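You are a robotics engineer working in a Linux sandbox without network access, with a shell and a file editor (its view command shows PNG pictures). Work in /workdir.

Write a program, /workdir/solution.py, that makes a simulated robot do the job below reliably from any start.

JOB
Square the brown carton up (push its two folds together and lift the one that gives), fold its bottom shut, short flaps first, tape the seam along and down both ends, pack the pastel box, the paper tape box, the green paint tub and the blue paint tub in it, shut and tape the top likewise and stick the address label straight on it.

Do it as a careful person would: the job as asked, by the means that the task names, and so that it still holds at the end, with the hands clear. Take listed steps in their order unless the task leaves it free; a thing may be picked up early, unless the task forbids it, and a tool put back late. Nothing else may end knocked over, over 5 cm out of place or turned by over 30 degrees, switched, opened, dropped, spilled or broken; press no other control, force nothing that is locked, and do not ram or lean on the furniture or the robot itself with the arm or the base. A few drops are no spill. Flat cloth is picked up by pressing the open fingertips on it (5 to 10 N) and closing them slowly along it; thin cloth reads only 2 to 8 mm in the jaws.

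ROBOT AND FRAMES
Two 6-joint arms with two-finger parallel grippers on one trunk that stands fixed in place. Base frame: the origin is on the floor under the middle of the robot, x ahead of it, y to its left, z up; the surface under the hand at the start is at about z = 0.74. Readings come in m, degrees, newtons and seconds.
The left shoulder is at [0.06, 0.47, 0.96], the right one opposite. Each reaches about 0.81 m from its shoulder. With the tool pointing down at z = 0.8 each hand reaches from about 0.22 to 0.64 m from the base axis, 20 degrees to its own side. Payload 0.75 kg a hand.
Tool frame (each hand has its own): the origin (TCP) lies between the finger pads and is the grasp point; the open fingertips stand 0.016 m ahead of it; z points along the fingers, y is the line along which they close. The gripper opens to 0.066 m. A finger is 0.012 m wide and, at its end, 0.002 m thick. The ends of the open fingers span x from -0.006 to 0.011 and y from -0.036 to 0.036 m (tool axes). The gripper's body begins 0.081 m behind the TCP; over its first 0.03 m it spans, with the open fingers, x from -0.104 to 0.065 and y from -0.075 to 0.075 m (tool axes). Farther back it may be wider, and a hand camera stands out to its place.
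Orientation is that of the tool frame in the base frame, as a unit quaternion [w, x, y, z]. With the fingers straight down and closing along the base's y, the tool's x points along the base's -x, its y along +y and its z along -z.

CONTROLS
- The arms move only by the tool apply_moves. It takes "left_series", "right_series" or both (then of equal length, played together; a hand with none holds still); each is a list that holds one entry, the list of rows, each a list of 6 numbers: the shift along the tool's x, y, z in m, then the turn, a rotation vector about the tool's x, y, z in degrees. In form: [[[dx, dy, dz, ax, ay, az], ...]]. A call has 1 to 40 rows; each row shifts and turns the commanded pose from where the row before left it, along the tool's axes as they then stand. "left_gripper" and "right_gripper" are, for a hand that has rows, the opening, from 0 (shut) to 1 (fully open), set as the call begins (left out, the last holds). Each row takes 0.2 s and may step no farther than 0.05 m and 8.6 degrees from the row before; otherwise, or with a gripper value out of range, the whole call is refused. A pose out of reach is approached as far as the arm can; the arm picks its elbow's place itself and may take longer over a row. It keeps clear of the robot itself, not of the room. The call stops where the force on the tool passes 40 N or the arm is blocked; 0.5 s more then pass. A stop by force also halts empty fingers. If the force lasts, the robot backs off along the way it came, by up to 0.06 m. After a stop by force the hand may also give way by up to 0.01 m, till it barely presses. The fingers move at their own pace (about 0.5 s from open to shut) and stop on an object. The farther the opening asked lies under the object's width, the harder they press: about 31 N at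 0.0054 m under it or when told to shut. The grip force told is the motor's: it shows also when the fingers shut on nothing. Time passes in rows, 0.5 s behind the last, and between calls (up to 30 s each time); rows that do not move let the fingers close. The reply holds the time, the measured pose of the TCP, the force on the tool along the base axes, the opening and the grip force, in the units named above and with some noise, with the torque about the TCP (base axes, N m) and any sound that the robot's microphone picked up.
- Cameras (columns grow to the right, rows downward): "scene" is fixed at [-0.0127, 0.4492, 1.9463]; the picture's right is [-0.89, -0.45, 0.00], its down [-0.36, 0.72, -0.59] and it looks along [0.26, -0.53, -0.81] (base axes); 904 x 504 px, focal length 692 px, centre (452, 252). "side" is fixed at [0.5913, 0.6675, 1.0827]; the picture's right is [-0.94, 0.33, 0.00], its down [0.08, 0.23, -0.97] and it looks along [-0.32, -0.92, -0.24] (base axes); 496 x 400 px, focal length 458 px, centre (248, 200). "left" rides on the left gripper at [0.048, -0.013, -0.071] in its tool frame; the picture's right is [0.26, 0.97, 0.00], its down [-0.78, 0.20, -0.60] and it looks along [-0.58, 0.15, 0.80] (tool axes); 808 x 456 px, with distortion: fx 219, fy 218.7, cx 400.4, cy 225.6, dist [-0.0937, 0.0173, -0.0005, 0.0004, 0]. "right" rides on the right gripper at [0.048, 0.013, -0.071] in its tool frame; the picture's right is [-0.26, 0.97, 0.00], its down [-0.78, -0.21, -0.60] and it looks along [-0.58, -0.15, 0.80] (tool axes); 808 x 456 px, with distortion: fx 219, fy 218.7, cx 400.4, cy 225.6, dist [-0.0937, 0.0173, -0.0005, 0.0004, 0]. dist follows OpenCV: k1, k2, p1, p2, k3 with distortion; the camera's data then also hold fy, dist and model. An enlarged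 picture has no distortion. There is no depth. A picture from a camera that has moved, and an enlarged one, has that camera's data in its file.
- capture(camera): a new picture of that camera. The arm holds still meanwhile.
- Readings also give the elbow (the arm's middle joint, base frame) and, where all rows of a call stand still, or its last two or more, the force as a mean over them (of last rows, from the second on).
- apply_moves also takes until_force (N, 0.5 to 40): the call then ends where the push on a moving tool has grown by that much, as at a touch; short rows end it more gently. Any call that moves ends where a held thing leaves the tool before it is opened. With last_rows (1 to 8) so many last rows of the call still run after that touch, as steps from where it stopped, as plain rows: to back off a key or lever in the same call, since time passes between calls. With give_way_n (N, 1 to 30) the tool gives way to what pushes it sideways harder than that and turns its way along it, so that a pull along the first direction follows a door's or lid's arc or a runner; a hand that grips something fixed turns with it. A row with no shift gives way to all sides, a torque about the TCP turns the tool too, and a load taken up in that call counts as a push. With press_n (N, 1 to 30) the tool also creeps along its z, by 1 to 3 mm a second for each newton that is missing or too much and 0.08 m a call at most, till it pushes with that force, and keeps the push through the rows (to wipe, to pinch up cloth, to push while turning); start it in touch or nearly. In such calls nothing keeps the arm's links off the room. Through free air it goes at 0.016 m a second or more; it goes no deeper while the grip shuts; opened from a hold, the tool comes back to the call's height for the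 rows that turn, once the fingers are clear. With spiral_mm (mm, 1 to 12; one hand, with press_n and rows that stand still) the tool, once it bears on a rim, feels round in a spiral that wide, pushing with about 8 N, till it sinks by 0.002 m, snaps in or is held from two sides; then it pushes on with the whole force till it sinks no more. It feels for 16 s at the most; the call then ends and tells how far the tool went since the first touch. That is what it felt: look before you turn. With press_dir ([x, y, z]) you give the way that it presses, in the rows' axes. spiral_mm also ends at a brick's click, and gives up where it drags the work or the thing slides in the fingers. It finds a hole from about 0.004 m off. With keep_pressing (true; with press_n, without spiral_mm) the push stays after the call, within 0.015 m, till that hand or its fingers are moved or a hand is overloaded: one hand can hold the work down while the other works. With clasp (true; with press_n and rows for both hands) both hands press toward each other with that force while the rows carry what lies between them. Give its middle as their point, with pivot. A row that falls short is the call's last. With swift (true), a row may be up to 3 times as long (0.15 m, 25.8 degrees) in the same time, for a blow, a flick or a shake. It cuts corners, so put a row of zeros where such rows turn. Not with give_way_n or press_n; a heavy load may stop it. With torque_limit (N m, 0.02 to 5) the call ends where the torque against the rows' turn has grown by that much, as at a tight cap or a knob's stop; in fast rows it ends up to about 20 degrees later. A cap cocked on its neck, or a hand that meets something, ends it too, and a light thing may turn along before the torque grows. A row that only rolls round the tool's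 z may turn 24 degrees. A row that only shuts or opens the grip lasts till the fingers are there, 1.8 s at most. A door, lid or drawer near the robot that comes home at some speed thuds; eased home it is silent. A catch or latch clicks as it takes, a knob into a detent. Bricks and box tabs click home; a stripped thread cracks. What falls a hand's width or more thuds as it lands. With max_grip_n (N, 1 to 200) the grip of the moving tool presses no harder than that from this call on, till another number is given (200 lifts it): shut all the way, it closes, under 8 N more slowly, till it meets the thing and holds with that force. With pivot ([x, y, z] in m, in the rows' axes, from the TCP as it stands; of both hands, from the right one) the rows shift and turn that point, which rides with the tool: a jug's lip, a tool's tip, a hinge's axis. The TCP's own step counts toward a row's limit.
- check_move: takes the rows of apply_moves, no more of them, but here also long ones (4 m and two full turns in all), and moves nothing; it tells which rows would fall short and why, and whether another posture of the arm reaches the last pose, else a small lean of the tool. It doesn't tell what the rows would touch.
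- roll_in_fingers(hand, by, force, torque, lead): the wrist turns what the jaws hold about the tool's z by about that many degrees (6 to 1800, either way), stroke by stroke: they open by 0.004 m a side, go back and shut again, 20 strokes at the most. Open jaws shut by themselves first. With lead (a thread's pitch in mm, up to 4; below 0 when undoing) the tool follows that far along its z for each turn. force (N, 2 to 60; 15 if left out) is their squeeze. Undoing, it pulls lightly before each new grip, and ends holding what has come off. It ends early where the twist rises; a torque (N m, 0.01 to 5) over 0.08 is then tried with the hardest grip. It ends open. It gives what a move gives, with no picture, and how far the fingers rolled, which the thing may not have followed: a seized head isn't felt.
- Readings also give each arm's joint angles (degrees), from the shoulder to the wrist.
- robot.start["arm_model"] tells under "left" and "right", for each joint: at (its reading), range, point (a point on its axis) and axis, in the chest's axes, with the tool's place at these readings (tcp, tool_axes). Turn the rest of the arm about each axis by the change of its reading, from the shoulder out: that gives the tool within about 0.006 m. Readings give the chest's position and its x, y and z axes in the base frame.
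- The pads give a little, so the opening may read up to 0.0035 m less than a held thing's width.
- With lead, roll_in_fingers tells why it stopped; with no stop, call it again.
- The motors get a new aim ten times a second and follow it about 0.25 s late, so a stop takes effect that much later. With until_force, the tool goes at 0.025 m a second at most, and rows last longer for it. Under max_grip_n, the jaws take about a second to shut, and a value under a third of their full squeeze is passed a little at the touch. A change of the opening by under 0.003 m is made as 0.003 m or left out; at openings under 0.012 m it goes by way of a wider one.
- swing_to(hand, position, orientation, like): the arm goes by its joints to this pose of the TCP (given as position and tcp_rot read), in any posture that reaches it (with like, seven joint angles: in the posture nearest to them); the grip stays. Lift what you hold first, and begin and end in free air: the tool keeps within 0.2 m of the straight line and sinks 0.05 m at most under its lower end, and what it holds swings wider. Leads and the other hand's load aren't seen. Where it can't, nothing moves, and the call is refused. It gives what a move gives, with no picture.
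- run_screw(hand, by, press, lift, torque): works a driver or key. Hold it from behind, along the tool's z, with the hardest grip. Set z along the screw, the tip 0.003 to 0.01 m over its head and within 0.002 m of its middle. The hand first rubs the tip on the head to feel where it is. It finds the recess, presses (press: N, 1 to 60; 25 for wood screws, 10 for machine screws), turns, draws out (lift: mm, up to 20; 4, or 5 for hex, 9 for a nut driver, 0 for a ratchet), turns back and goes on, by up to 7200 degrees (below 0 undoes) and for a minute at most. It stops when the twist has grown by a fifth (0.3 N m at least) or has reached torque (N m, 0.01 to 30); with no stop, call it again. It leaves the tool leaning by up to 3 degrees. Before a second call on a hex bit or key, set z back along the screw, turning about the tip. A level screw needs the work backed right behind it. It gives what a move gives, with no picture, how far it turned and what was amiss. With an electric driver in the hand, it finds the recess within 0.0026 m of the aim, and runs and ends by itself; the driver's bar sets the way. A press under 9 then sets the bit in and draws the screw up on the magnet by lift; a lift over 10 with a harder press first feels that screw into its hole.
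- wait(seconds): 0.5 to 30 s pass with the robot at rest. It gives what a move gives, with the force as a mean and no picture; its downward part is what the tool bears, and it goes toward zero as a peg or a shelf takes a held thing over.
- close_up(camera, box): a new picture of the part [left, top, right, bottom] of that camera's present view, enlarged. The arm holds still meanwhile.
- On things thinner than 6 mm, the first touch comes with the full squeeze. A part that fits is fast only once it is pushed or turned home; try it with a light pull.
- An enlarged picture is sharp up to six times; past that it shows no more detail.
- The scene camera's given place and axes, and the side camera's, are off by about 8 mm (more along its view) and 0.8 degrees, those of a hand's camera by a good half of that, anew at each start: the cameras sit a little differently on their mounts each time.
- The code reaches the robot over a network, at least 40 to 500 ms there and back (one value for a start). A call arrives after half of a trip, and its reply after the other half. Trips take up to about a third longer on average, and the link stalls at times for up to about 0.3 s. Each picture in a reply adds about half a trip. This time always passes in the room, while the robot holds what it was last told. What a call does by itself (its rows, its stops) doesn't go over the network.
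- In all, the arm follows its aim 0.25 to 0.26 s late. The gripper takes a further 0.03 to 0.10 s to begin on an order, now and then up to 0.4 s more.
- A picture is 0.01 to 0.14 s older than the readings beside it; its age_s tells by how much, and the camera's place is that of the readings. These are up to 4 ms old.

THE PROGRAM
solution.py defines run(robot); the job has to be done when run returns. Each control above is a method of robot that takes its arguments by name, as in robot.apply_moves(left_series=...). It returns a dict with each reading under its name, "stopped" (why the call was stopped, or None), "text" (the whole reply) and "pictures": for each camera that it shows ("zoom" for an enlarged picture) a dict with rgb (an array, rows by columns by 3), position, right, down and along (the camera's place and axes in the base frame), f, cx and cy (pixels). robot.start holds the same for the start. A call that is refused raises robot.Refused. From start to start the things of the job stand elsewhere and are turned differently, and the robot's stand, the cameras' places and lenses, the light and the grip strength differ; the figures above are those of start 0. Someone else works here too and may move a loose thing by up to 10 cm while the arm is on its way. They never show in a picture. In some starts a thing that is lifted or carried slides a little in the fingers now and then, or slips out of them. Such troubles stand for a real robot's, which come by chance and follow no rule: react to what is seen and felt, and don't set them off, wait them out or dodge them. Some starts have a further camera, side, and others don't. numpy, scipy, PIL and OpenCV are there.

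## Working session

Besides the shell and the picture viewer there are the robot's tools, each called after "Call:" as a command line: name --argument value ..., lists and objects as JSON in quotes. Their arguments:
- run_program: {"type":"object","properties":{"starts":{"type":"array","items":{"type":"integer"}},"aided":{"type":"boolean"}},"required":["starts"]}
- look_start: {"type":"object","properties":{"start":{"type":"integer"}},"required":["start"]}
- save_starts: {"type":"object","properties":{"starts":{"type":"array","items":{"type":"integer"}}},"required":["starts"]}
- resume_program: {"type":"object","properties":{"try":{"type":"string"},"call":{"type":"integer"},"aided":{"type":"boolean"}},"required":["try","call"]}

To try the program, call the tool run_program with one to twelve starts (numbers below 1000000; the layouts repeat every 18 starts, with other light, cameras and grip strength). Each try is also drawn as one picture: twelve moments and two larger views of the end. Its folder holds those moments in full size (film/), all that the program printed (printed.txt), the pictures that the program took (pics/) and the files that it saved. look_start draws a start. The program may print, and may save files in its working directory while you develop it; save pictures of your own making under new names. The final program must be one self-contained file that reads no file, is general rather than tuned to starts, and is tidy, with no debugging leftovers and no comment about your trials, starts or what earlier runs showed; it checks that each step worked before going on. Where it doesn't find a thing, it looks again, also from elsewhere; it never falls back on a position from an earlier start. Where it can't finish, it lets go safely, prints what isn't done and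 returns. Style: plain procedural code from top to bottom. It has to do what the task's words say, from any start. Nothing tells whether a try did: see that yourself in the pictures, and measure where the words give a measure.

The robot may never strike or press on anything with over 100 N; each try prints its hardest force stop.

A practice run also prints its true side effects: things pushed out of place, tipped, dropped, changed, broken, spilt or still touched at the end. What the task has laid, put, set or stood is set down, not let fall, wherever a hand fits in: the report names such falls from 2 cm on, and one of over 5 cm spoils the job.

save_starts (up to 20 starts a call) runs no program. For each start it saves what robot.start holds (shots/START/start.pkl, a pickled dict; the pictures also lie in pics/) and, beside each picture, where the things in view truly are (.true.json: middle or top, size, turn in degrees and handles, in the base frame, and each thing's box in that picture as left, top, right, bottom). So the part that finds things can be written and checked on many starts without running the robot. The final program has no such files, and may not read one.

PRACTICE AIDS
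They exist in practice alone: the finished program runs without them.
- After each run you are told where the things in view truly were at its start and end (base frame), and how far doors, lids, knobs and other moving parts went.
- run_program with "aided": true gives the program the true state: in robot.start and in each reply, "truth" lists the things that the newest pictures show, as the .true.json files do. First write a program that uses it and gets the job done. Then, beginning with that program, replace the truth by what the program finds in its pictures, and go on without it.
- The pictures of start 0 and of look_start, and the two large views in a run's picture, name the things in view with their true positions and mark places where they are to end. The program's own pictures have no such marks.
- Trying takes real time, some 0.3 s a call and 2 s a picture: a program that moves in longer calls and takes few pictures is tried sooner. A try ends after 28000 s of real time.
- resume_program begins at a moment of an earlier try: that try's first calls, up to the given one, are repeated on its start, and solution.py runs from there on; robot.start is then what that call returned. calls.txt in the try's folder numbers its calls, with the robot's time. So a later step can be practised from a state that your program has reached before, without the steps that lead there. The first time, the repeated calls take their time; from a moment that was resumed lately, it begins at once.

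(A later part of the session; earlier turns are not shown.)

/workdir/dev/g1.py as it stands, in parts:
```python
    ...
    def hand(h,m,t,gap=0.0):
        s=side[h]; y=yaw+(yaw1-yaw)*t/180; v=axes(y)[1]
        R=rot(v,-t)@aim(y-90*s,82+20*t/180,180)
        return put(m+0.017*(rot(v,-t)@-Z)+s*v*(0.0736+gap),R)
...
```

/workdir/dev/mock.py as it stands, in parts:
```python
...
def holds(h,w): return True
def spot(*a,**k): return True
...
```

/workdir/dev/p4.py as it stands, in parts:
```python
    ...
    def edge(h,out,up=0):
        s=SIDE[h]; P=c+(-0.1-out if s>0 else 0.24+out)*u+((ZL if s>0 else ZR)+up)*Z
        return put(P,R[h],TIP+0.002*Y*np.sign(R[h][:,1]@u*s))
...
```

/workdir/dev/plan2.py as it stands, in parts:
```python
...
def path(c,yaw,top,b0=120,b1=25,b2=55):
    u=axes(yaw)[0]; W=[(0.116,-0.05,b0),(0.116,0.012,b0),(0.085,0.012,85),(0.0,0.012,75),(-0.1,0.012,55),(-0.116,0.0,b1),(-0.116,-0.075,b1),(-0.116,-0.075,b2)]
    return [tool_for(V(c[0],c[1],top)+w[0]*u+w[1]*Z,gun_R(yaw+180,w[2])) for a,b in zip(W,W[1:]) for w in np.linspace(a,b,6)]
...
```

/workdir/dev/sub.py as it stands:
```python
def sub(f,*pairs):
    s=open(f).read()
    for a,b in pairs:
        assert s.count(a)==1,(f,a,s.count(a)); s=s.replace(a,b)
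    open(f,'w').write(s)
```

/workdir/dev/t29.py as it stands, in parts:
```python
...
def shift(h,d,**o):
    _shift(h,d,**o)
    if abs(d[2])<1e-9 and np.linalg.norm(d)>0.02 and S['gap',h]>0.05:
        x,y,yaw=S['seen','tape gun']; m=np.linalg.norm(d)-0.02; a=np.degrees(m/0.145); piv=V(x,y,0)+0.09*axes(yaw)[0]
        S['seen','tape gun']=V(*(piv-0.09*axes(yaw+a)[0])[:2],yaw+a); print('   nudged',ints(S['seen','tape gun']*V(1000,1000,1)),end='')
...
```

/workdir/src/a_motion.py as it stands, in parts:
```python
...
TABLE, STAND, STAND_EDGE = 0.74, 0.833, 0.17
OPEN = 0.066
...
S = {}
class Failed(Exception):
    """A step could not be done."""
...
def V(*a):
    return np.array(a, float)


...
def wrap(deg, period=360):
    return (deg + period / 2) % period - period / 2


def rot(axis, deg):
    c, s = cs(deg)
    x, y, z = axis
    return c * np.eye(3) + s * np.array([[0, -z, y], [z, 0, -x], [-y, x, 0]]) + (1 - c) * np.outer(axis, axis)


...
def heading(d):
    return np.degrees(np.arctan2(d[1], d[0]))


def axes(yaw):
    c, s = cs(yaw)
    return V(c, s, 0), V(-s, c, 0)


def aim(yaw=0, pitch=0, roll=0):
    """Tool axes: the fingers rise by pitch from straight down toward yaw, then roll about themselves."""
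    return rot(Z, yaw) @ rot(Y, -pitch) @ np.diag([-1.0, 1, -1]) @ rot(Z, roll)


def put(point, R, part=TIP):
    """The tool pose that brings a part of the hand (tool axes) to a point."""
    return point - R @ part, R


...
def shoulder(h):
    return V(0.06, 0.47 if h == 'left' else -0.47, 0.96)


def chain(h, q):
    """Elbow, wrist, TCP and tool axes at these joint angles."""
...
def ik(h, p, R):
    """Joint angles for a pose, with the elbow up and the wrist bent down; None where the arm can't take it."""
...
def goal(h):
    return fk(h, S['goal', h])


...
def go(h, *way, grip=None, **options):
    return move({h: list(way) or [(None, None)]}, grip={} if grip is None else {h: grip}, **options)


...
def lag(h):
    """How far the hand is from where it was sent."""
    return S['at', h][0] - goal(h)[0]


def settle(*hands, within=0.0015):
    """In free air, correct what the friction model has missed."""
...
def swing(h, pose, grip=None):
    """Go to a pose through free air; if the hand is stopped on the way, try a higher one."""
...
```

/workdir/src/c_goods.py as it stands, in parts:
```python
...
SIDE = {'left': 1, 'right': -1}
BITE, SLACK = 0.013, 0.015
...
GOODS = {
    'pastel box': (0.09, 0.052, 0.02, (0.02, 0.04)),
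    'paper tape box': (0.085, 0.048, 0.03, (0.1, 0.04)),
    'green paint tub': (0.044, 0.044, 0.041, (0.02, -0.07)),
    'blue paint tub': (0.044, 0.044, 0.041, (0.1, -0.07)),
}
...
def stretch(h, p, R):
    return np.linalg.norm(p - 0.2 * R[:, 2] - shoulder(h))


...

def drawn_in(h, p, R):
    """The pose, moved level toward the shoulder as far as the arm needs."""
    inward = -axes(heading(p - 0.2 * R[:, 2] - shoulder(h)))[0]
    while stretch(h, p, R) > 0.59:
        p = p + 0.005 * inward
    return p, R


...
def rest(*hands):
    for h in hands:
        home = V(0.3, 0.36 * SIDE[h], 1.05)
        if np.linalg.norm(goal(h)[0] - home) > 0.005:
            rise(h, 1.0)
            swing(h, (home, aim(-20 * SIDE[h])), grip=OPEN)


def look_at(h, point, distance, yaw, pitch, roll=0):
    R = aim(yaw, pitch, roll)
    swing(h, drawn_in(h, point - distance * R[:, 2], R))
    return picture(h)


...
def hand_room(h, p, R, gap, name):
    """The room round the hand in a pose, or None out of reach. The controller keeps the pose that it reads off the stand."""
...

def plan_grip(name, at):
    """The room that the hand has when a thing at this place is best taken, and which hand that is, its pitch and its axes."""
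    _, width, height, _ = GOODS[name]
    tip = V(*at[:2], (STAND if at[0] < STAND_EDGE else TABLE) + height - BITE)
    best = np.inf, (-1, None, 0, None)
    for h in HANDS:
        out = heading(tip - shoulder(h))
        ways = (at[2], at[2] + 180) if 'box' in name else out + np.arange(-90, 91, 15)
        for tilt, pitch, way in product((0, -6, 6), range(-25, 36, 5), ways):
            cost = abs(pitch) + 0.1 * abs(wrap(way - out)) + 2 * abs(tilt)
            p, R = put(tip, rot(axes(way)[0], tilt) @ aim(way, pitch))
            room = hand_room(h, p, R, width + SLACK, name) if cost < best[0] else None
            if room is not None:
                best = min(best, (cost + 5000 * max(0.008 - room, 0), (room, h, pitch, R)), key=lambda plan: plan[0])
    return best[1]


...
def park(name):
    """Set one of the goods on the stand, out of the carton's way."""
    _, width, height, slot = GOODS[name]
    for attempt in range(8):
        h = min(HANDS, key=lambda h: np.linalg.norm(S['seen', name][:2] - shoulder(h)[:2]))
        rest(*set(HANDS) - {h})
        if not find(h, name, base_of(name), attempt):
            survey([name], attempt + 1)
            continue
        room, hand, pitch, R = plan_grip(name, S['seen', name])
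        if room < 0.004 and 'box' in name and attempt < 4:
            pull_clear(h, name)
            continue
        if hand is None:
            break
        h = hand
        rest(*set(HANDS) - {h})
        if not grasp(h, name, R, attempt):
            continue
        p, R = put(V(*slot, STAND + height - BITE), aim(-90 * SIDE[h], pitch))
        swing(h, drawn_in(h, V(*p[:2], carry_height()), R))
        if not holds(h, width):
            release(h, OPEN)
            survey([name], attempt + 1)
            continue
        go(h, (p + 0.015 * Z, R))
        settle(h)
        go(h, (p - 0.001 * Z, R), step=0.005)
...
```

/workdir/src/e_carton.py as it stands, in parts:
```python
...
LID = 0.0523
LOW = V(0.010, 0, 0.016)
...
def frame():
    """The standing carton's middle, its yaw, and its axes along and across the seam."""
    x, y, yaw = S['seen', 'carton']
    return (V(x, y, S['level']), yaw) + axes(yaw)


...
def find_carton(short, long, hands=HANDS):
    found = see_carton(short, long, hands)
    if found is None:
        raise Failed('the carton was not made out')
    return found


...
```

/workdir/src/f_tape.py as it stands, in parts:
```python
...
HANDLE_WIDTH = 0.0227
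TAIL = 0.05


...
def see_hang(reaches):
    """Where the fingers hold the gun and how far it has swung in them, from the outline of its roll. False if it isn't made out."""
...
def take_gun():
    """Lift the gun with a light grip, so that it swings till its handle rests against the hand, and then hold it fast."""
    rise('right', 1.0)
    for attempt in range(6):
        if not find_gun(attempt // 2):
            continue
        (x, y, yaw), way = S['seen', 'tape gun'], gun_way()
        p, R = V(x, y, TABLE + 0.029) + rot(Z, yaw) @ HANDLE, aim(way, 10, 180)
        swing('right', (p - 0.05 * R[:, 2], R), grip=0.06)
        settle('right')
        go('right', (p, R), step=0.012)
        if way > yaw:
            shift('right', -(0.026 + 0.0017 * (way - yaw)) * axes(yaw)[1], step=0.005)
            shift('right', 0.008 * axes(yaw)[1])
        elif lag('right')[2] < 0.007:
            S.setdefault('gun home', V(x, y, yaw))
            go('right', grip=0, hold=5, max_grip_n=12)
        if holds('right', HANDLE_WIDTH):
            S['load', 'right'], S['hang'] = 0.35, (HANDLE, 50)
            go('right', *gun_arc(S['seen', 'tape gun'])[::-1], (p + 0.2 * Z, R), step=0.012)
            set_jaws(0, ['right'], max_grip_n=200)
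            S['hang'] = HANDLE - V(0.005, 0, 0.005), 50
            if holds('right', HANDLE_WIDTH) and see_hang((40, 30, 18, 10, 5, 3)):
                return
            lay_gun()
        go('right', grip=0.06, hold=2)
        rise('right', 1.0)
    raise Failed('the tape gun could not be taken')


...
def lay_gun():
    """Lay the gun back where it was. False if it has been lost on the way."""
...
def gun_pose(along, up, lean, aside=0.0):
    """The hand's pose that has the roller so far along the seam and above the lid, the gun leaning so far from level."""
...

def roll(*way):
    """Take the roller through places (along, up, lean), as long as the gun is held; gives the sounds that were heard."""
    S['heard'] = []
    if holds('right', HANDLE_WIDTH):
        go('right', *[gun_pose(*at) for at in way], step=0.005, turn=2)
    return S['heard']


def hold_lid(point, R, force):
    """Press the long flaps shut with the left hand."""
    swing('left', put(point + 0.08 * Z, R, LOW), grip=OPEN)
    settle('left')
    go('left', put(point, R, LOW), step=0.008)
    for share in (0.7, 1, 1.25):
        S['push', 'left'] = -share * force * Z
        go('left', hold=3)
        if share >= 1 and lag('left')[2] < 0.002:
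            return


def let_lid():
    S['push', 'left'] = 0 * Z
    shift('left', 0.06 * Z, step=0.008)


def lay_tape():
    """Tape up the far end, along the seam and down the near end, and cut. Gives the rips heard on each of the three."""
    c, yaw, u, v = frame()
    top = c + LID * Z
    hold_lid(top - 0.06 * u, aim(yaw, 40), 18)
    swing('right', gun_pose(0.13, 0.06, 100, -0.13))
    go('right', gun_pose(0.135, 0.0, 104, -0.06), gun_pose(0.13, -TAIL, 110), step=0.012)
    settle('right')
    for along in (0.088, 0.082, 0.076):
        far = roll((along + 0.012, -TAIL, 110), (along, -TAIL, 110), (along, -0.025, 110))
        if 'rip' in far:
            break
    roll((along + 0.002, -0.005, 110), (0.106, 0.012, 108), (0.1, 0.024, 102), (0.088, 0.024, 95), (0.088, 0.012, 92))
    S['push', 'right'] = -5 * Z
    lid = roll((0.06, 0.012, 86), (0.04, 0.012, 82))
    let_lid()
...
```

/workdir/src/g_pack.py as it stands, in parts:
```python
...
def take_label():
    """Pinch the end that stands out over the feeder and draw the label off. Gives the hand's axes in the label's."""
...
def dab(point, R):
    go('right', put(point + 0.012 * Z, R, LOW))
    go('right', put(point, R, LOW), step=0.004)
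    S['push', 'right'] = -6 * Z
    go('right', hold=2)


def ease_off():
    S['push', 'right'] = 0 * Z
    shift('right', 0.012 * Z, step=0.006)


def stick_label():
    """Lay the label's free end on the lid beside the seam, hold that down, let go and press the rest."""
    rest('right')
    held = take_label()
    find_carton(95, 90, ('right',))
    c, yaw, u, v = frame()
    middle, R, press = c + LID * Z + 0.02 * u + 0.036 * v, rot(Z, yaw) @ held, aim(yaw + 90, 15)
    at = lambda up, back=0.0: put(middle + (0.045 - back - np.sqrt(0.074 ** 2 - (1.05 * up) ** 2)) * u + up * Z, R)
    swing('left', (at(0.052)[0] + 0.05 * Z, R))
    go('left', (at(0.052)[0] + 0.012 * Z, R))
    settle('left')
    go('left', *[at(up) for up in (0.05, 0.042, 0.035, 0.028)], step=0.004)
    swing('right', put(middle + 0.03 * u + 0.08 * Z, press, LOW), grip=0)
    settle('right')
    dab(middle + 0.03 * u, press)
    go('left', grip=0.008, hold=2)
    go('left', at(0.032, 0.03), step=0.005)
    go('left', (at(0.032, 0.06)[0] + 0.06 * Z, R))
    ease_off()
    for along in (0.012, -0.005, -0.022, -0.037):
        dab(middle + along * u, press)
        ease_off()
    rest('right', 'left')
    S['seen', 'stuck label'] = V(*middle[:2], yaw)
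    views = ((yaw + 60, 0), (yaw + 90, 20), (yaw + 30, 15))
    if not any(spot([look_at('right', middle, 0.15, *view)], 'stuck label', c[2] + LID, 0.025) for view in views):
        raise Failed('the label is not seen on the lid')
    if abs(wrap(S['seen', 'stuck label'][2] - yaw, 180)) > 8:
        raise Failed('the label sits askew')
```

```bash
cd /workdir
python3 - <<'EOF'
import sys; sys.path.insert(0,'dev')
from sub import sub
s=open('src/f_tape.py').read()
a=s.index('def roll(')
s=s[:a]+'''def roll(*way):
    """Take the roller through places (along, up, lean), as long as the gun is held; gives the sounds that were heard."""
    before = len(S['heard'])
    if holds('right', HANDLE_WIDTH):
        go('right', *[gun_pose(*at) for at in way], step=0.005, turn=2)
        S['roller'] = way[-1]
    return S['heard'][before:]


def sight(*way):
    """Bring the roller to a place in the air and put it right there, since the gun may have slid in the fingers."""
    roll(*way)
    see_hang((14, 8, 4, 3))
    roll(way[-1])
    settle('right')


def hold_lid(point, R, force):
    """Press the long flaps shut with the left hand."""
    swing('left', drawn_in('left', *put(point + 0.08 * Z, R, LOW)), grip=OPEN)
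    settle('left')
    go('left', put(point, R, LOW), step=0.008)
    for share in (0.7, 1, 1.25):
        S['push', 'left'] = -share * force * Z
        go('left', hold=3)
        if share >= 1 and lag('left')[2] < 0.002:
            return


def let_lid():
    S['push', 'left'] = 0 * Z
    p, R = goal('left')
    go('left', drawn_in('left', p + 0.06 * Z, R), step=0.008)


def tape_wall(end, depths):
    """Roll over a stretch of an end wall, pressing ever farther in, till tape is heard to come off the roll.

    The gun yields in the fingers as it is pressed, and that lowers the roller; so the hand rises to make up for it."""
    side, lean, drop, most = end
    while True:
        sounds = roll(*[(side * (END - S['into']), drop * S['into'] - depth, lean) for depth in depths])
        if sounds[-1:] == ['rip'] or S['into'] > most:
            return sounds[-1:] == ['rip']
        S['into'] += 0.004


def tape_far_end():
    """Start the strip low on the far wall and bring it up over the edge."""
    swing('right', gun_pose(0.13, 0.06, 100, -0.13))
    go('right', gun_pose(0.135, 0.0, 104, -0.06), gun_pose(0.13, -0.045, 110), step=0.012)
    sight((0.13, -0.045, 110))
    S['into'] = 0.026
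    started = [tape_wall(FAR, depths) for depths in ((0.054, 0.044), (0.032, 0.026))]
    S['heard'] = []
    tape_wall(FAR, (0.014, 0.01))
    sight((0.112, 0.006, 110), (0.108, 0.026, 104), (0.094, 0.026, 95))
    S['up'] = 0.012
    return any(started)


def tape_lid(*places):
    """Roll along the lid through places (along, lean). Where no tape comes off, go back and bear down lower."""
    for (last, was), (along, lean) in zip(places, places[1:]):
        for _ in range(3):
            S['push', 'right'] = -5 * Z
            sounds = roll((last, S['up'], was), (along, S['up'], lean))
            S['up'] = max(S['up'] + min(lag('right')[2], 0) - 0.003 * (not sounds), 0)
            if sounds:
                break
            S['push', 'right'] = 0 * Z
            sight((along, 0.024, lean), (last, 0.024, was))
        if not sounds or 'snap' in S['heard']:
            return False
    return True


def tape_near_end():
    """Bring the strip over the edge and down the near wall, and tip the gun till its blade cuts."""
    roll((-0.112, S['up'], 48))
    S['push', 'right'] = 0 * Z
    sight((-0.122, 0.012, 46), (-0.135, 0.01, 42), (-0.135, -0.014, 36))
    S['into'] = 0.01
    whole = tape_wall(NEAR, (0.02, 0.026)) and 'snap' not in S['heard']
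    S['into'] += 0.002
    tape_wall(NEAR, (0.044, 0.052))
    along, up, _ = S['roller']
    for lean in (44, 52, 60):
        if roll((along, up, lean))[-1:] == ['snap']:
            break
    roll((-0.15, up + 0.005, lean))
    return whole


def lay_tape():
    """Tape up the far end, along the seam and down the near end. True if that made one unbroken strip."""
    c, yaw, u, v = frame()
    top = c + LID * Z
    hold_lid(top - 0.06 * u, aim(yaw, 40), 18)
    whole = tape_far_end() and tape_lid((0.094, 93), (0.067, 87), (0.04, 82))
    if whole:
        let_lid()
        shift('left', 0.1 * v - 0.02 * u)
        hold_lid(top + 0.056 * v, aim(yaw - 90, 50), 14)
        whole = tape_lid((0.04, 82), (0.012, 78), (-0.016, 73), (-0.044, 67), (-0.072, 58), (-0.1, 50)) and tape_near_end()
    S['push', 'right'] = 0 * Z
    along, _, lean = S['roller']
    go('right', gun_pose(along, 0.06, lean), step=0.015)
    let_lid()
    shift('left', 0.08 * v + 0.04 * Z)
    go('right', gun_pose(0, 0.08, 70), gun_pose(0.05, 0.08, 70, -0.12))
    return whole


def tape_seam():
    S.pop('gun home', None)
    taped = False
    for _ in range(4):
        take_gun()
        if not taped:
            find_carton(95, 52, ('left',))
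            whole = lay_tape()
        put_back = lay_gun()
        taped = find_carton(95, 90).min() > 70 and whole
        if taped and put_back:
            return
    raise Failed('the gun could not be put back' if taped else 'the tape did not take')
'''
s=s.replace("TAIL = 0.05\n","""# How far from the carton's middle the roller touches an end wall, and for each end: its side, the gun's lean,
# how much the roller sinks as it is pressed in, and how far it is pressed in at most.
END = 0.1156
FAR, NEAR = (1, 110, 0.5, 0.044), (-1, 36, 0.7, 0.03)
""")
s=s.replace("""    if holds('right', HANDLE_WIDTH):
        go('right', *[gun_pose(*at) for at in way], step=0.005, turn=2)
        S['roller'] = way[-1]
""","""    if holds('right', HANDLE_WIDTH):
        go('right', *[gun_pose(*at) for at in way], step=0.005, turn=2)
        S['roller'] = way[-1]
""").replace("""    sight((0.13, -0.045, 110))
    S['into'] = 0.026
""","""    S['roller'], S['into'] = (0.13, -0.045, 110), 0.026
    sight(S['roller'])
""")
open('src/f_tape.py','w').write(s)

sub('src/c_goods.py',
('''    """The pose, moved level toward the shoulder as far as the arm needs."""
    inward = -axes(heading(p - 0.2 * R[:, 2] - shoulder(h)))[0]
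    while stretch(h, p, R) > 0.59:
        p = p + 0.005 * inward
    return p, R
''','''    """The pose, moved level toward the shoulder as far as the arm needs, or away from it where the elbow would stick out behind."""
    inward = -axes(heading(p - 0.2 * R[:, 2] - shoulder(h)))[0]
    while stretch(h, p, R) > 0.59:
        p = p + 0.005 * inward
    while stretch(h, p, R) < 0.4 and elbow_out(h, p, R):
        p = p - 0.005 * inward
    return p, R
'''),
('''def drawn_in(''','''def elbow_out(h, p, R):
    q = ik(h, p, R)
    return q is not None and q[1] < -25 and SIDE[h] * (chain(h, q)[0] - shoulder(h))[1] > 0.075


def drawn_in('''),
('''def plan_grip(name, at):''','''def parking(h, name, pitch):
    """A pose in reach that sets a thing, taken at this pitch, down in its place on the stand."""
    _, width, height, slot = GOODS[name]
    for turn in (0,) if 'box' in name else (0, 45, -45, 90, -90, 135, -135):
        pose = put(V(*slot, STAND + height - BITE), aim(turn - 90 * SIDE[h], pitch))
        if hand_room(h, *pose, width, name) is not None:
            return pose
    return None


def plan_grip(name, at):'''),
('''        for tilt, pitch, way in product((0, -6, 6), range(-25, 36, 5), ways):
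''','''        pitches = [pitch for pitch in range(-25, 36, 5) if parking(h, name, pitch)]
        for tilt, pitch, way in product((0, -6, 6), pitches, ways):
'''),
("p, R = put(V(*slot, STAND + height - BITE), aim(-90 * SIDE[h], pitch))","p, R = parking(h, name, pitch)"),
("""    _, width, height, slot = GOODS[name]
    for attempt in range(8):""","""    _, width, _, slot = GOODS[name]
    for attempt in range(8):"""))

s=open('src/g_pack.py').read()
a=s.index('def stick_label')
s=s[:a]+'''def lay_label(middle, yaw, held):
    """Lay the label's free end on the lid, hold that down, let go and press the rest."""
    u, v = axes(yaw)
    R, press = rot(Z, yaw) @ held, rot(v, 12) @ aim(yaw + 90, 15)
    at = lambda up, back=0.0: put(middle + (0.049 - back - np.sqrt(0.074 ** 2 - (1.05 * up) ** 2)) * u + up * Z, R)
    swing('left', (at(0.052)[0] + 0.05 * Z, R))
    go('left', (at(0.052)[0] + 0.012 * Z, R))
    settle('left')
    go('left', *[at(up) for up in (0.05, 0.042, 0.035, 0.028)], step=0.004)
    swing('right', put(middle + 0.033 * u + 0.08 * Z, press, LOW), grip=0)
    settle('right')
    dab(middle + 0.033 * u, press)
    ease_off()
    dab(middle + 0.02 * u, press)
    go('left', grip=0.008, hold=2)
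    go('left', at(0.032, 0.03), step=0.005)
    go('left', (at(0.032, 0.06)[0] + 0.06 * Z, R), (at(0.032, 0.08)[0] + 0.1 * (Z + v), R))
    ease_off()
    for along in (0.005, -0.01, -0.024, -0.037):
        dab(middle + along * u, press)
        ease_off()
    rest('right')


def stick_label():
    """Stick the label on the lid beside the seam. Should it stay on the finger, pinch it and lay it again."""
    rest('right')
    held = take_label()
    for _ in range(3):
        find_carton(95, 90, ('right',))
        c, yaw, u, v = frame()
        middle = c + LID * Z + 0.02 * u + 0.034 * v
        lay_label(middle, yaw, held)
        S['seen', 'stuck label'] = V(*middle[:2], yaw)
        views = ((yaw + 60, 0), (yaw + 90, 20), (yaw + 30, 15))
        if any(spot([look_at('right', middle, 0.15, *view)], 'stuck label', middle[2], 0.025) for view in views):
            if abs(wrap(S['seen', 'stuck label'][2] - yaw, 180)) > 8:
                raise Failed('the label sits askew')
            return
        go('left', grip=0, hold=3)
    raise Failed('the label is not seen on the lid')
'''
open('src/g_pack.py','w').write(s)
EOF
cat dev/mock.py; ls dev; sed -n 1,40p dev/t21.py
```

```text
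"""kinematic dry run of the steps: reach margins, joint-limit margins, wrist singularity, clearances"""
exec(open('/workdir/dev/kin1.py').read())
import sys
sys.path.insert(0,'/workdir/dev')
REC=[]
def _sync(h): S['at',h]=goal(h); S['read',h]=S['goal',h]-S['offset',h]
def drive(paths,grip={},hold=0,**o):
    for h,g in grip.items(): S['gap',h]=g
    for h,path in paths.items():
        for q in path:
            REC.append((h,q,S['gap',h],np.abs(q-S['goal',h]).max(),[f.name for f in __import__('traceback').extract_stack()][1:-1])); S['goal',h]=q
        _sync(h)
def swing_joints(h,q):
    REC.append((h,q,S['gap',h],99,['JOINTS'])); S['goal',h]=q; _sync(h); return dict(stopped=None)
def wait(s): pass
def picture(n): return None
def holds(h,w): return True
def spot(*a,**k): return True
def see_hang(): S['hang']=HANG; return True
def see_carton(short,long,hands=HANDS):
    look_round(frame()[0],0,hands); return V(long,long)
HANG=(V(-0.06,-0.015,-0.005),51)
def reset():
    REC.clear(); S['heard']=[]; S['taken']={}
    for h in HANDS:
        S['goal',h]=ik(h,V(0.3,0.36*SIDE[h],1.05),aim(-20*SIDE[h])); _sync(h); S['gap',h]=OPEN
BODY=np.array([V(x,y,z) for x,z in((0.045,-0.055),(0.065,-0.06),(0.065,-0.085)) for y in(-0.021,0.034)]+[V(-0.104,y,-0.095) for y in(-0.021,0.021)]+[V(x,y,z) for x in(-0.035,0.02) for y in(-0.075,0.075) for z in(-0.081,-0.11)]+[V(0.035*cs(a)[0],0.035*cs(a)[1],z) for a in range(0,360,90) for z in(-0.15,-0.2)])
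def hand_points(h,q,gap):
    p,R=fk(h,q); return np.vstack([finger(-1,gap)[::3],finger(1,gap)[::3],BODY])@R.T+p
def report(tag,blocks={}):
    o=[]
    for h in HANDS:
        r=[x for x in REC if x[0]==h]
        if not r: continue
        Q=np.array([x[1] for x in r]); st=np.array([stretch(h,*fk(h,q)) for q in Q]); lim=np.minimum(Q-LIMITS[:,0],LIMITS[:,1]-Q)
        k=np.unravel_index(lim.argmin(),lim.shape); jump=max(x[3] for x in r)
        s='%s str %d lim q%d %d q5 %d jump %d'%(h[0],st.max()*1000,k[1]+1,lim.min(),np.abs(Q[:,4]).min(),jump)
        P=np.vstack([hand_points(h,x[1],x[2]) for x in r])
        s+=' z %d'%(P[:,2].min()*1000)
        A=np.array([chain(h,q)[:2] for q in Q]).reshape(-1,3); y=min(A[:,1].min()-0.05,P[:,1].min())
        if y<-0.6: s+=' WALL %d'%(y*1000)
        if np.hypot(A[:,0]+0.2,A[:,1]+0.02).min()<0.2: s+=' pole %d'%(np.hypot(A[:,0]+0.2,A[:,1]+0.02).min()*1000)
        for n,(at,l,w,top) in dict(blocks,stand=(V(0,0,0),0.34,1.2,STAND)).items():
            x,y,z=((P-V(*at[:2],0))@rot(Z,at[2])).T; d=np.maximum(oblong(x,y,l,w),z-top).min()
            if d<0.02: s+=' %s %d'%(n,d*1000)
        o.append(s)
    print('%-14s'%tag,' | '.join(o)); REC.clear()
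def trial(tag,f,*a,blocks={}):
    try: f(*a)
    except Failed as e:
        import traceback; print('%-14s'%tag,'FAILED',e,[fr.name+':%d'%fr.lineno for fr in traceback.extract_tb(e.__traceback__)][1:3]); REC.clear(); return False
    report(tag,blocks); return True
b.py
c1.py
cal.py
cal2.pkl
cal2.py
cal3.py
cal4.py
cal5.py
calfit.py
camerr.py
data.py
dbg.py
design.py
e1.py
e10.py
e11.py
e12.py
e13.py
e14.py
e15.py
e16.py
e17.py
e18.py
e19.py
e2.py
e20.py
e21.py
e22.py
e23.py
e24.py
e25.py
e26.py
e27.py
e28.py
e3.py
e4.py
e5.py
e6.py
e7.py
e8.py
e9.py
f1.py
f2.py
f3.py
f4.py
final.py
full.py
g1.py
g1b.py
g2.py
g3.py
g4.py
g5.py
gunair.py
h1.py
h2.py
i1.py
i2.py
kin.py
kin1.py
last.sh
lay.py
lay2.py
lays.py
lib0.py
lids.py
m.py
mk.py
mock.py
mont.py
off.py
p1.py
p2.py
p3.py
p4.py
p5.py
plan1.py
plan2.py
q1.py
q2.py
q2b.py
sq.py
sub.py
sum.py
t1.py
t10.py
t11.py
t2.py
t20.py
t21.py
t22.py
t23.py
t24.py
t25.py
t26.py
t27.py
t28.py
t29.py
t3.py
t30.py
t31.py
t4.py
t40.py
t41.py
t42.py
t43.py
t5.py
t6.py
t7.py
t8.py
t9.py
tails.py
tools.py
tp1.py
vis0.py
z.sh
exec(open('/workdir/dev/mock.py').read())
def lab(*a):pass
mark=log=lab
from lays import layout
LAB=[V(*layout(s)['address label']['centre'][:2],layout(s)['address label']['yaw']) for s in range(18)]
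B={'kit':(V(0.4,0.37,0),0.5,0.4,0.787),'pil':(V(0.6,0.38,0),0.2,0.4,0.815),'gun':(V(0.41,-0.49,10),0.31,0.13,0.795)}
for k,l in enumerate(LAB):
    B['f%d'%k]=(l+0.038*axes(l[2])[1],0.12,0.118,0.815); B['l%d'%k]=(l,0.06,0.09,0.816)
for a,b in [(WORK[ON_FLAPS],WORK[ON_BOTTOM])]:
    WORK[ON_FLAPS],WORK[ON_BOTTOM]=V(*a),V(*b); reset(); print(a,b)
    T=lambda f,*a,**k:trial(f.__name__,f,*a,blocks=k.get('B',B)); NG={k:v for k,v in B.items() if k!='gun'}
    T(push_folds,V(0.32,-0.13,TABLE),-90,2,0); look_round(V(0.32,-0.17,0.79),0)
    S['tube']=V(0.32,-0.13,TABLE),-90,78; T(stand_up); T(find_carton,0,0); T(fold_short); T(find_carton,0,0); T(bring_carton,0,0); T(fold_long,0); T(find_carton,0,0)
    S['seen','tape gun']=V(0.41,-0.55,10); T(take_gun,B=NG); T(find_carton,95,52,('left',)); T(lay_tape); T(lay_gun,B=NG); T(find_carton,0,0)
    T(flip); T(find_carton,0,0); T(splay); T(find_carton,0,0); rest('left')
    for n in PACKING: S['seen',n]=V(*GOODS[n][3],90); T(pack,n)
    T(find_carton,0,0); T(fold_short); T(find_carton,0,0); T(fold_long,-47); T(find_carton,0,0); T(take_gun,B=NG); T(find_carton,95,52,('left',)); T(lay_tape); T(lay_gun,B=NG); T(find_carton,0,0)
    if 1:
      for k,l in enumerate(LAB):
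        find_carton(0,0); REC.clear(); S['seen','address label']=l; _d=drive
        def drive(paths,grip={},**o): _d(paths,{h:max(g,0.0004) for h,g in grip.items()})
        trial('label %d'%k,stick_label,blocks={'kit':B['kit'],'pil':B['pil'],'f':B['f%d'%k],'box':(b,0.207,0.147,0.838)}); drive=_d
```

```bash
cd /workdir && ls && wc -l src/*.py && cat src/f_tape.py
```

```text
dev
pics
runs
shots
solution.py
src
start0
  312 src/a_motion.py
  334 src/b_vision.py
  281 src/c_goods.py
  130 src/d_square.py
  213 src/e_carton.py
  233 src/f_tape.py
  140 src/g_pack.py
   42 src/h_run.py
 1685 total
# ------------------------------------------------------------------- taping

# In the gun's own axes: its roller, its nose, the middle of its roll, and where the handle is taken.
ROLLER, NOSE, ROLL, HANDLE = V(0.1415, -0.051, 0), V(0.153, -0.015, -0.029), V(0.037, 0.010, 0), V(-0.055, -0.015, -0.002)
HANDLE_WIDTH = 0.0227
# How far from the carton's middle the roller touches an end wall, and for each end: its side, the gun's lean,
# how much the roller sinks as it is pressed in, and how far it is pressed in at most.
END = 0.1156
FAR, NEAR = (1, 110, 0.5, 0.044), (-1, 36, 0.7, 0.03)


def gun_way():
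    """The gun's yaw, or the nearest that keeps the wrist's last joint off its limit while the gun is taken."""
    x, y, yaw = S['seen', 'tape gun']
    return max(yaw, heading(V(x, y, 0) + rot(Z, yaw) @ HANDLE - shoulder('right')) + 8 - S['offset', 'right'][5])


def find_gun(attempt):
    """Look for the gun, from afar unless its place is known, and then from above its handle."""
    if attempt or ('seen', 'tape gun') not in S:
        pics = [picture('scene'), look_at('right', V(0.42, -0.5, TABLE), 0.3, 25 * (attempt % 3), 10)]
        S['seen', 'tape gun'] = match(pics, 'tape gun', TABLE, (0.22, -0.72), (0.62, -0.28), TOPS['tape gun'][3], 0.004)[1]
    for _ in range(3):
        x, y, yaw = S['seen', 'tape gun']
        if not spot([look_at('right', V(x, y, TABLE + 0.05) - 0.03 * axes(yaw)[0], 0.2, gun_way() + 4, 10, 180)], 'tape gun'):
            return False
        if np.linalg.norm(S['seen', 'tape gun'][:2] - (x, y)) < 0.03:
            return True
    return False


def see_hang(reaches):
    """Where the fingers hold the gun and how far it has swung in them, from the outline of its roll. False if it isn't made out."""
    pic, (p, R), (held, swung) = picture('right'), S['at', 'right'], S['hang']

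    def model(x):
        G = R @ aim(0, x[3], 180).T
        return posed([drum(ROLL, 0.053, 0.024)], p - G @ x[:3], G)

    x, share = fit([pic], model, [*held, swung], [0.008, 0.003, 0.003, 4], 'tan', reaches)
    seen = share > 0.35 and abs(x[3] - swung) < 10 and abs(x[0] - held[0]) < 0.015
    if seen:
        S['hang'] = V(x[0], HANDLE[1], x[2]), x[3]
    return seen


def take_gun():
    """Lift the gun with a light grip, so that it swings till its handle rests against the hand, and then hold it fast."""
    rise('right', 1.0)
    for attempt in range(6):
        if not find_gun(attempt // 2):
            continue
        (x, y, yaw), way = S['seen', 'tape gun'], gun_way()
        p, R = V(x, y, TABLE + 0.029) + rot(Z, yaw) @ HANDLE, aim(way, 10, 180)
        swing('right', (p - 0.05 * R[:, 2], R), grip=0.06)
        settle('right')
        go('right', (p, R), step=0.012)
        if way > yaw:
            shift('right', -(0.026 + 0.0017 * (way - yaw)) * axes(yaw)[1], step=0.005)
            shift('right', 0.008 * axes(yaw)[1])
        elif lag('right')[2] < 0.007:
            S.setdefault('gun home', V(x, y, yaw))
            go('right', grip=0, hold=5, max_grip_n=12)
        if holds('right', HANDLE_WIDTH):
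            S['load', 'right'], S['hang'] = 0.35, (HANDLE, 50)
            go('right', *gun_arc(S['seen', 'tape gun'])[::-1], (p + 0.2 * Z, R), step=0.012)
            set_jaws(0, ['right'], max_grip_n=200)
            S['hang'] = HANDLE - V(0.005, 0, 0.005), 50
            if holds('right', HANDLE_WIDTH) and see_hang((40, 30, 18, 10, 5, 3)):
                return
            lay_gun()
        go('right', grip=0.06, hold=2)
        rise('right', 1.0)
    raise Failed('the tape gun could not be taken')


def gun_arc(at):
    """The hand's way down to the table when the gun's nose rests on it."""
    G, arm = rot(Z, at[2]), V(S['hang'][0][0], *HANDLE[1:]) - NOSE
    return [(V(*at[:2], TABLE + 0.029) + G @ (NOSE + rot(Y, angle) @ arm), aim(at[2], 10, 180)) for angle in range(40, -1, -8)]


def lay_gun():
    """Lay the gun back where it was. False if it has been lost on the way."""
    arc = gun_arc(S['gun home'])
    p, R = arc[0]
    swing('right', (p + 0.08 * Z, R))
    held = holds('right', HANDLE_WIDTH)
    if held:
        go('right', (p + 0.01 * Z, R), step=0.015)
        go('right', *arc, step=0.012, max_grip_n=15)
    S['load', 'right'], S['seen', 'tape gun'] = 0.0, S['gun home']
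    go('right', grip=0.06, hold=2)
    shift('right', -0.1 * R[:, 2])
    return held


def gun_pose(along, up, lean, aside=0.0):
    """The hand's pose that has the roller so far along the seam and above the lid, the gun leaning so far from level."""
    c, _, u, v = frame()
    co, si = cs(lean)
    x, y = co * u - si * Z, si * u + co * Z
    G, (held, swung) = np.c_[x, y, np.cross(x, y)], S['hang']
    return c + along * u + aside * v + (LID + up) * Z + G @ (held - ROLLER), G @ aim(0, swung, 180)


def roll(*way):
    """Take the roller through places (along, up, lean), as long as the gun is held; gives the sounds that were heard."""
    before = len(S['heard'])
    if holds('right', HANDLE_WIDTH):
        go('right', *[gun_pose(*at) for at in way], step=0.005, turn=2)
        S['roller'] = way[-1]
    return S['heard'][before:]


def sight(*way):
    """Bring the roller to a place in the air and put it right there, since the gun may have slid in the fingers."""
    roll(*way)
    see_hang((14, 8, 4, 3))
    roll(way[-1])
    settle('right')


def hold_lid(point, R, force):
    """Press the long flaps shut with the left hand."""
    swing('left', drawn_in('left', *put(point + 0.08 * Z, R, LOW)), grip=OPEN)
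    settle('left')
    go('left', put(point, R, LOW), step=0.008)
    for share in (0.7, 1, 1.25):
        S['push', 'left'] = -share * force * Z
        go('left', hold=3)
        if share >= 1 and lag('left')[2] < 0.002:
            return


def let_lid():
    S['push', 'left'] = 0 * Z
    p, R = goal('left')
    go('left', drawn_in('left', p + 0.06 * Z, R), step=0.008)


def tape_wall(end, depths):
    """Roll over a stretch of an end wall, pressing ever farther in, till tape is heard to come off the roll.

    The gun yields in the fingers as it is pressed, and that lowers the roller; so the hand rises to make up for it."""
    side, lean, drop, most = end
    while True:
        sounds = roll(*[(side * (END - S['into']), drop * S['into'] - depth, lean) for depth in depths])
        if sounds[-1:] == ['rip'] or S['into'] > most:
            return sounds[-1:] == ['rip']
        S['into'] += 0.004


def tape_far_end():
    """Start the strip low on the far wall and bring it up over the edge."""
    swing('right', gun_pose(0.13, 0.06, 100, -0.13))
    go('right', gun_pose(0.135, 0.0, 104, -0.06), gun_pose(0.13, -0.045, 110), step=0.012)
    S['roller'], S['into'] = (0.13, -0.045, 110), 0.026
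    sight(S['roller'])
    started = [tape_wall(FAR, depths) for depths in ((0.054, 0.044), (0.032, 0.026))]
    S['heard'] = []
    tape_wall(FAR, (0.014, 0.01))
    sight((0.112, 0.006, 110), (0.108, 0.026, 104), (0.094, 0.026, 95))
    S['up'] = 0.012
    return any(started)


def tape_lid(*places):
    """Roll along the lid through places (along, lean). Where no tape comes off, go back and bear down lower."""
    for (last, was), (along, lean) in zip(places, places[1:]):
        for _ in range(3):
            S['push', 'right'] = -5 * Z
            sounds = roll((last, S['up'], was), (along, S['up'], lean))
            S['up'] = max(S['up'] + min(lag('right')[2], 0) - 0.003 * (not sounds), 0)
            if sounds:
                break
            S['push', 'right'] = 0 * Z
            sight((along, 0.024, lean), (last, 0.024, was))
        if not sounds or 'snap' in S['heard']:
            return False
    return True


def tape_near_end():
    """Bring the strip over the edge and down the near wall, and tip the gun till its blade cuts."""
    roll((-0.112, S['up'], 48))
    S['push', 'right'] = 0 * Z
    sight((-0.122, 0.012, 46), (-0.135, 0.01, 42), (-0.135, -0.014, 36))
    S['into'] = 0.01
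    whole = tape_wall(NEAR, (0.02, 0.026)) and 'snap' not in S['heard']
    S['into'] += 0.002
    tape_wall(NEAR, (0.044, 0.052))
    along, up, _ = S['roller']
    for lean in (44, 52, 60):
        if roll((along, up, lean))[-1:] == ['snap']:
            break
    roll((-0.15, up + 0.005, lean))
    return whole


def lay_tape():
    """Tape up the far end, along the seam and down the near end. True if that made one unbroken strip."""
    c, yaw, u, v = frame()
    top = c + LID * Z
    hold_lid(top - 0.06 * u, aim(yaw, 40), 18)
    whole = tape_far_end() and tape_lid((0.094, 93), (0.067, 87), (0.04, 82))
    if whole:
        let_lid()
        shift('left', 0.1 * v - 0.02 * u)
        hold_lid(top + 0.056 * v, aim(yaw - 90, 50), 14)
        whole = tape_lid((0.04, 82), (0.012, 78), (-0.016, 73), (-0.044, 67), (-0.072, 58), (-0.1, 50)) and tape_near_end()
    S['push', 'right'] = 0 * Z
    along, _, lean = S['roller']
    go('right', gun_pose(along, 0.06, lean), step=0.015)
    let_lid()
    shift('left', 0.08 * v + 0.04 * Z)
    go('right', gun_pose(0, 0.08, 70), gun_pose(0.05, 0.08, 70, -0.12))
    return whole


def tape_seam():
    S.pop('gun home', None)
    taped = False
    for _ in range(4):
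        take_gun()
        if not taped:
            find_carton(95, 52, ('left',))
            whole = lay_tape()
        put_back = lay_gun()
        taped = find_carton(95, 90).min() > 70 and whole
        if taped and put_back:
            return
    raise Failed('the gun could not be put back' if taped else 'the tape did not take')
```

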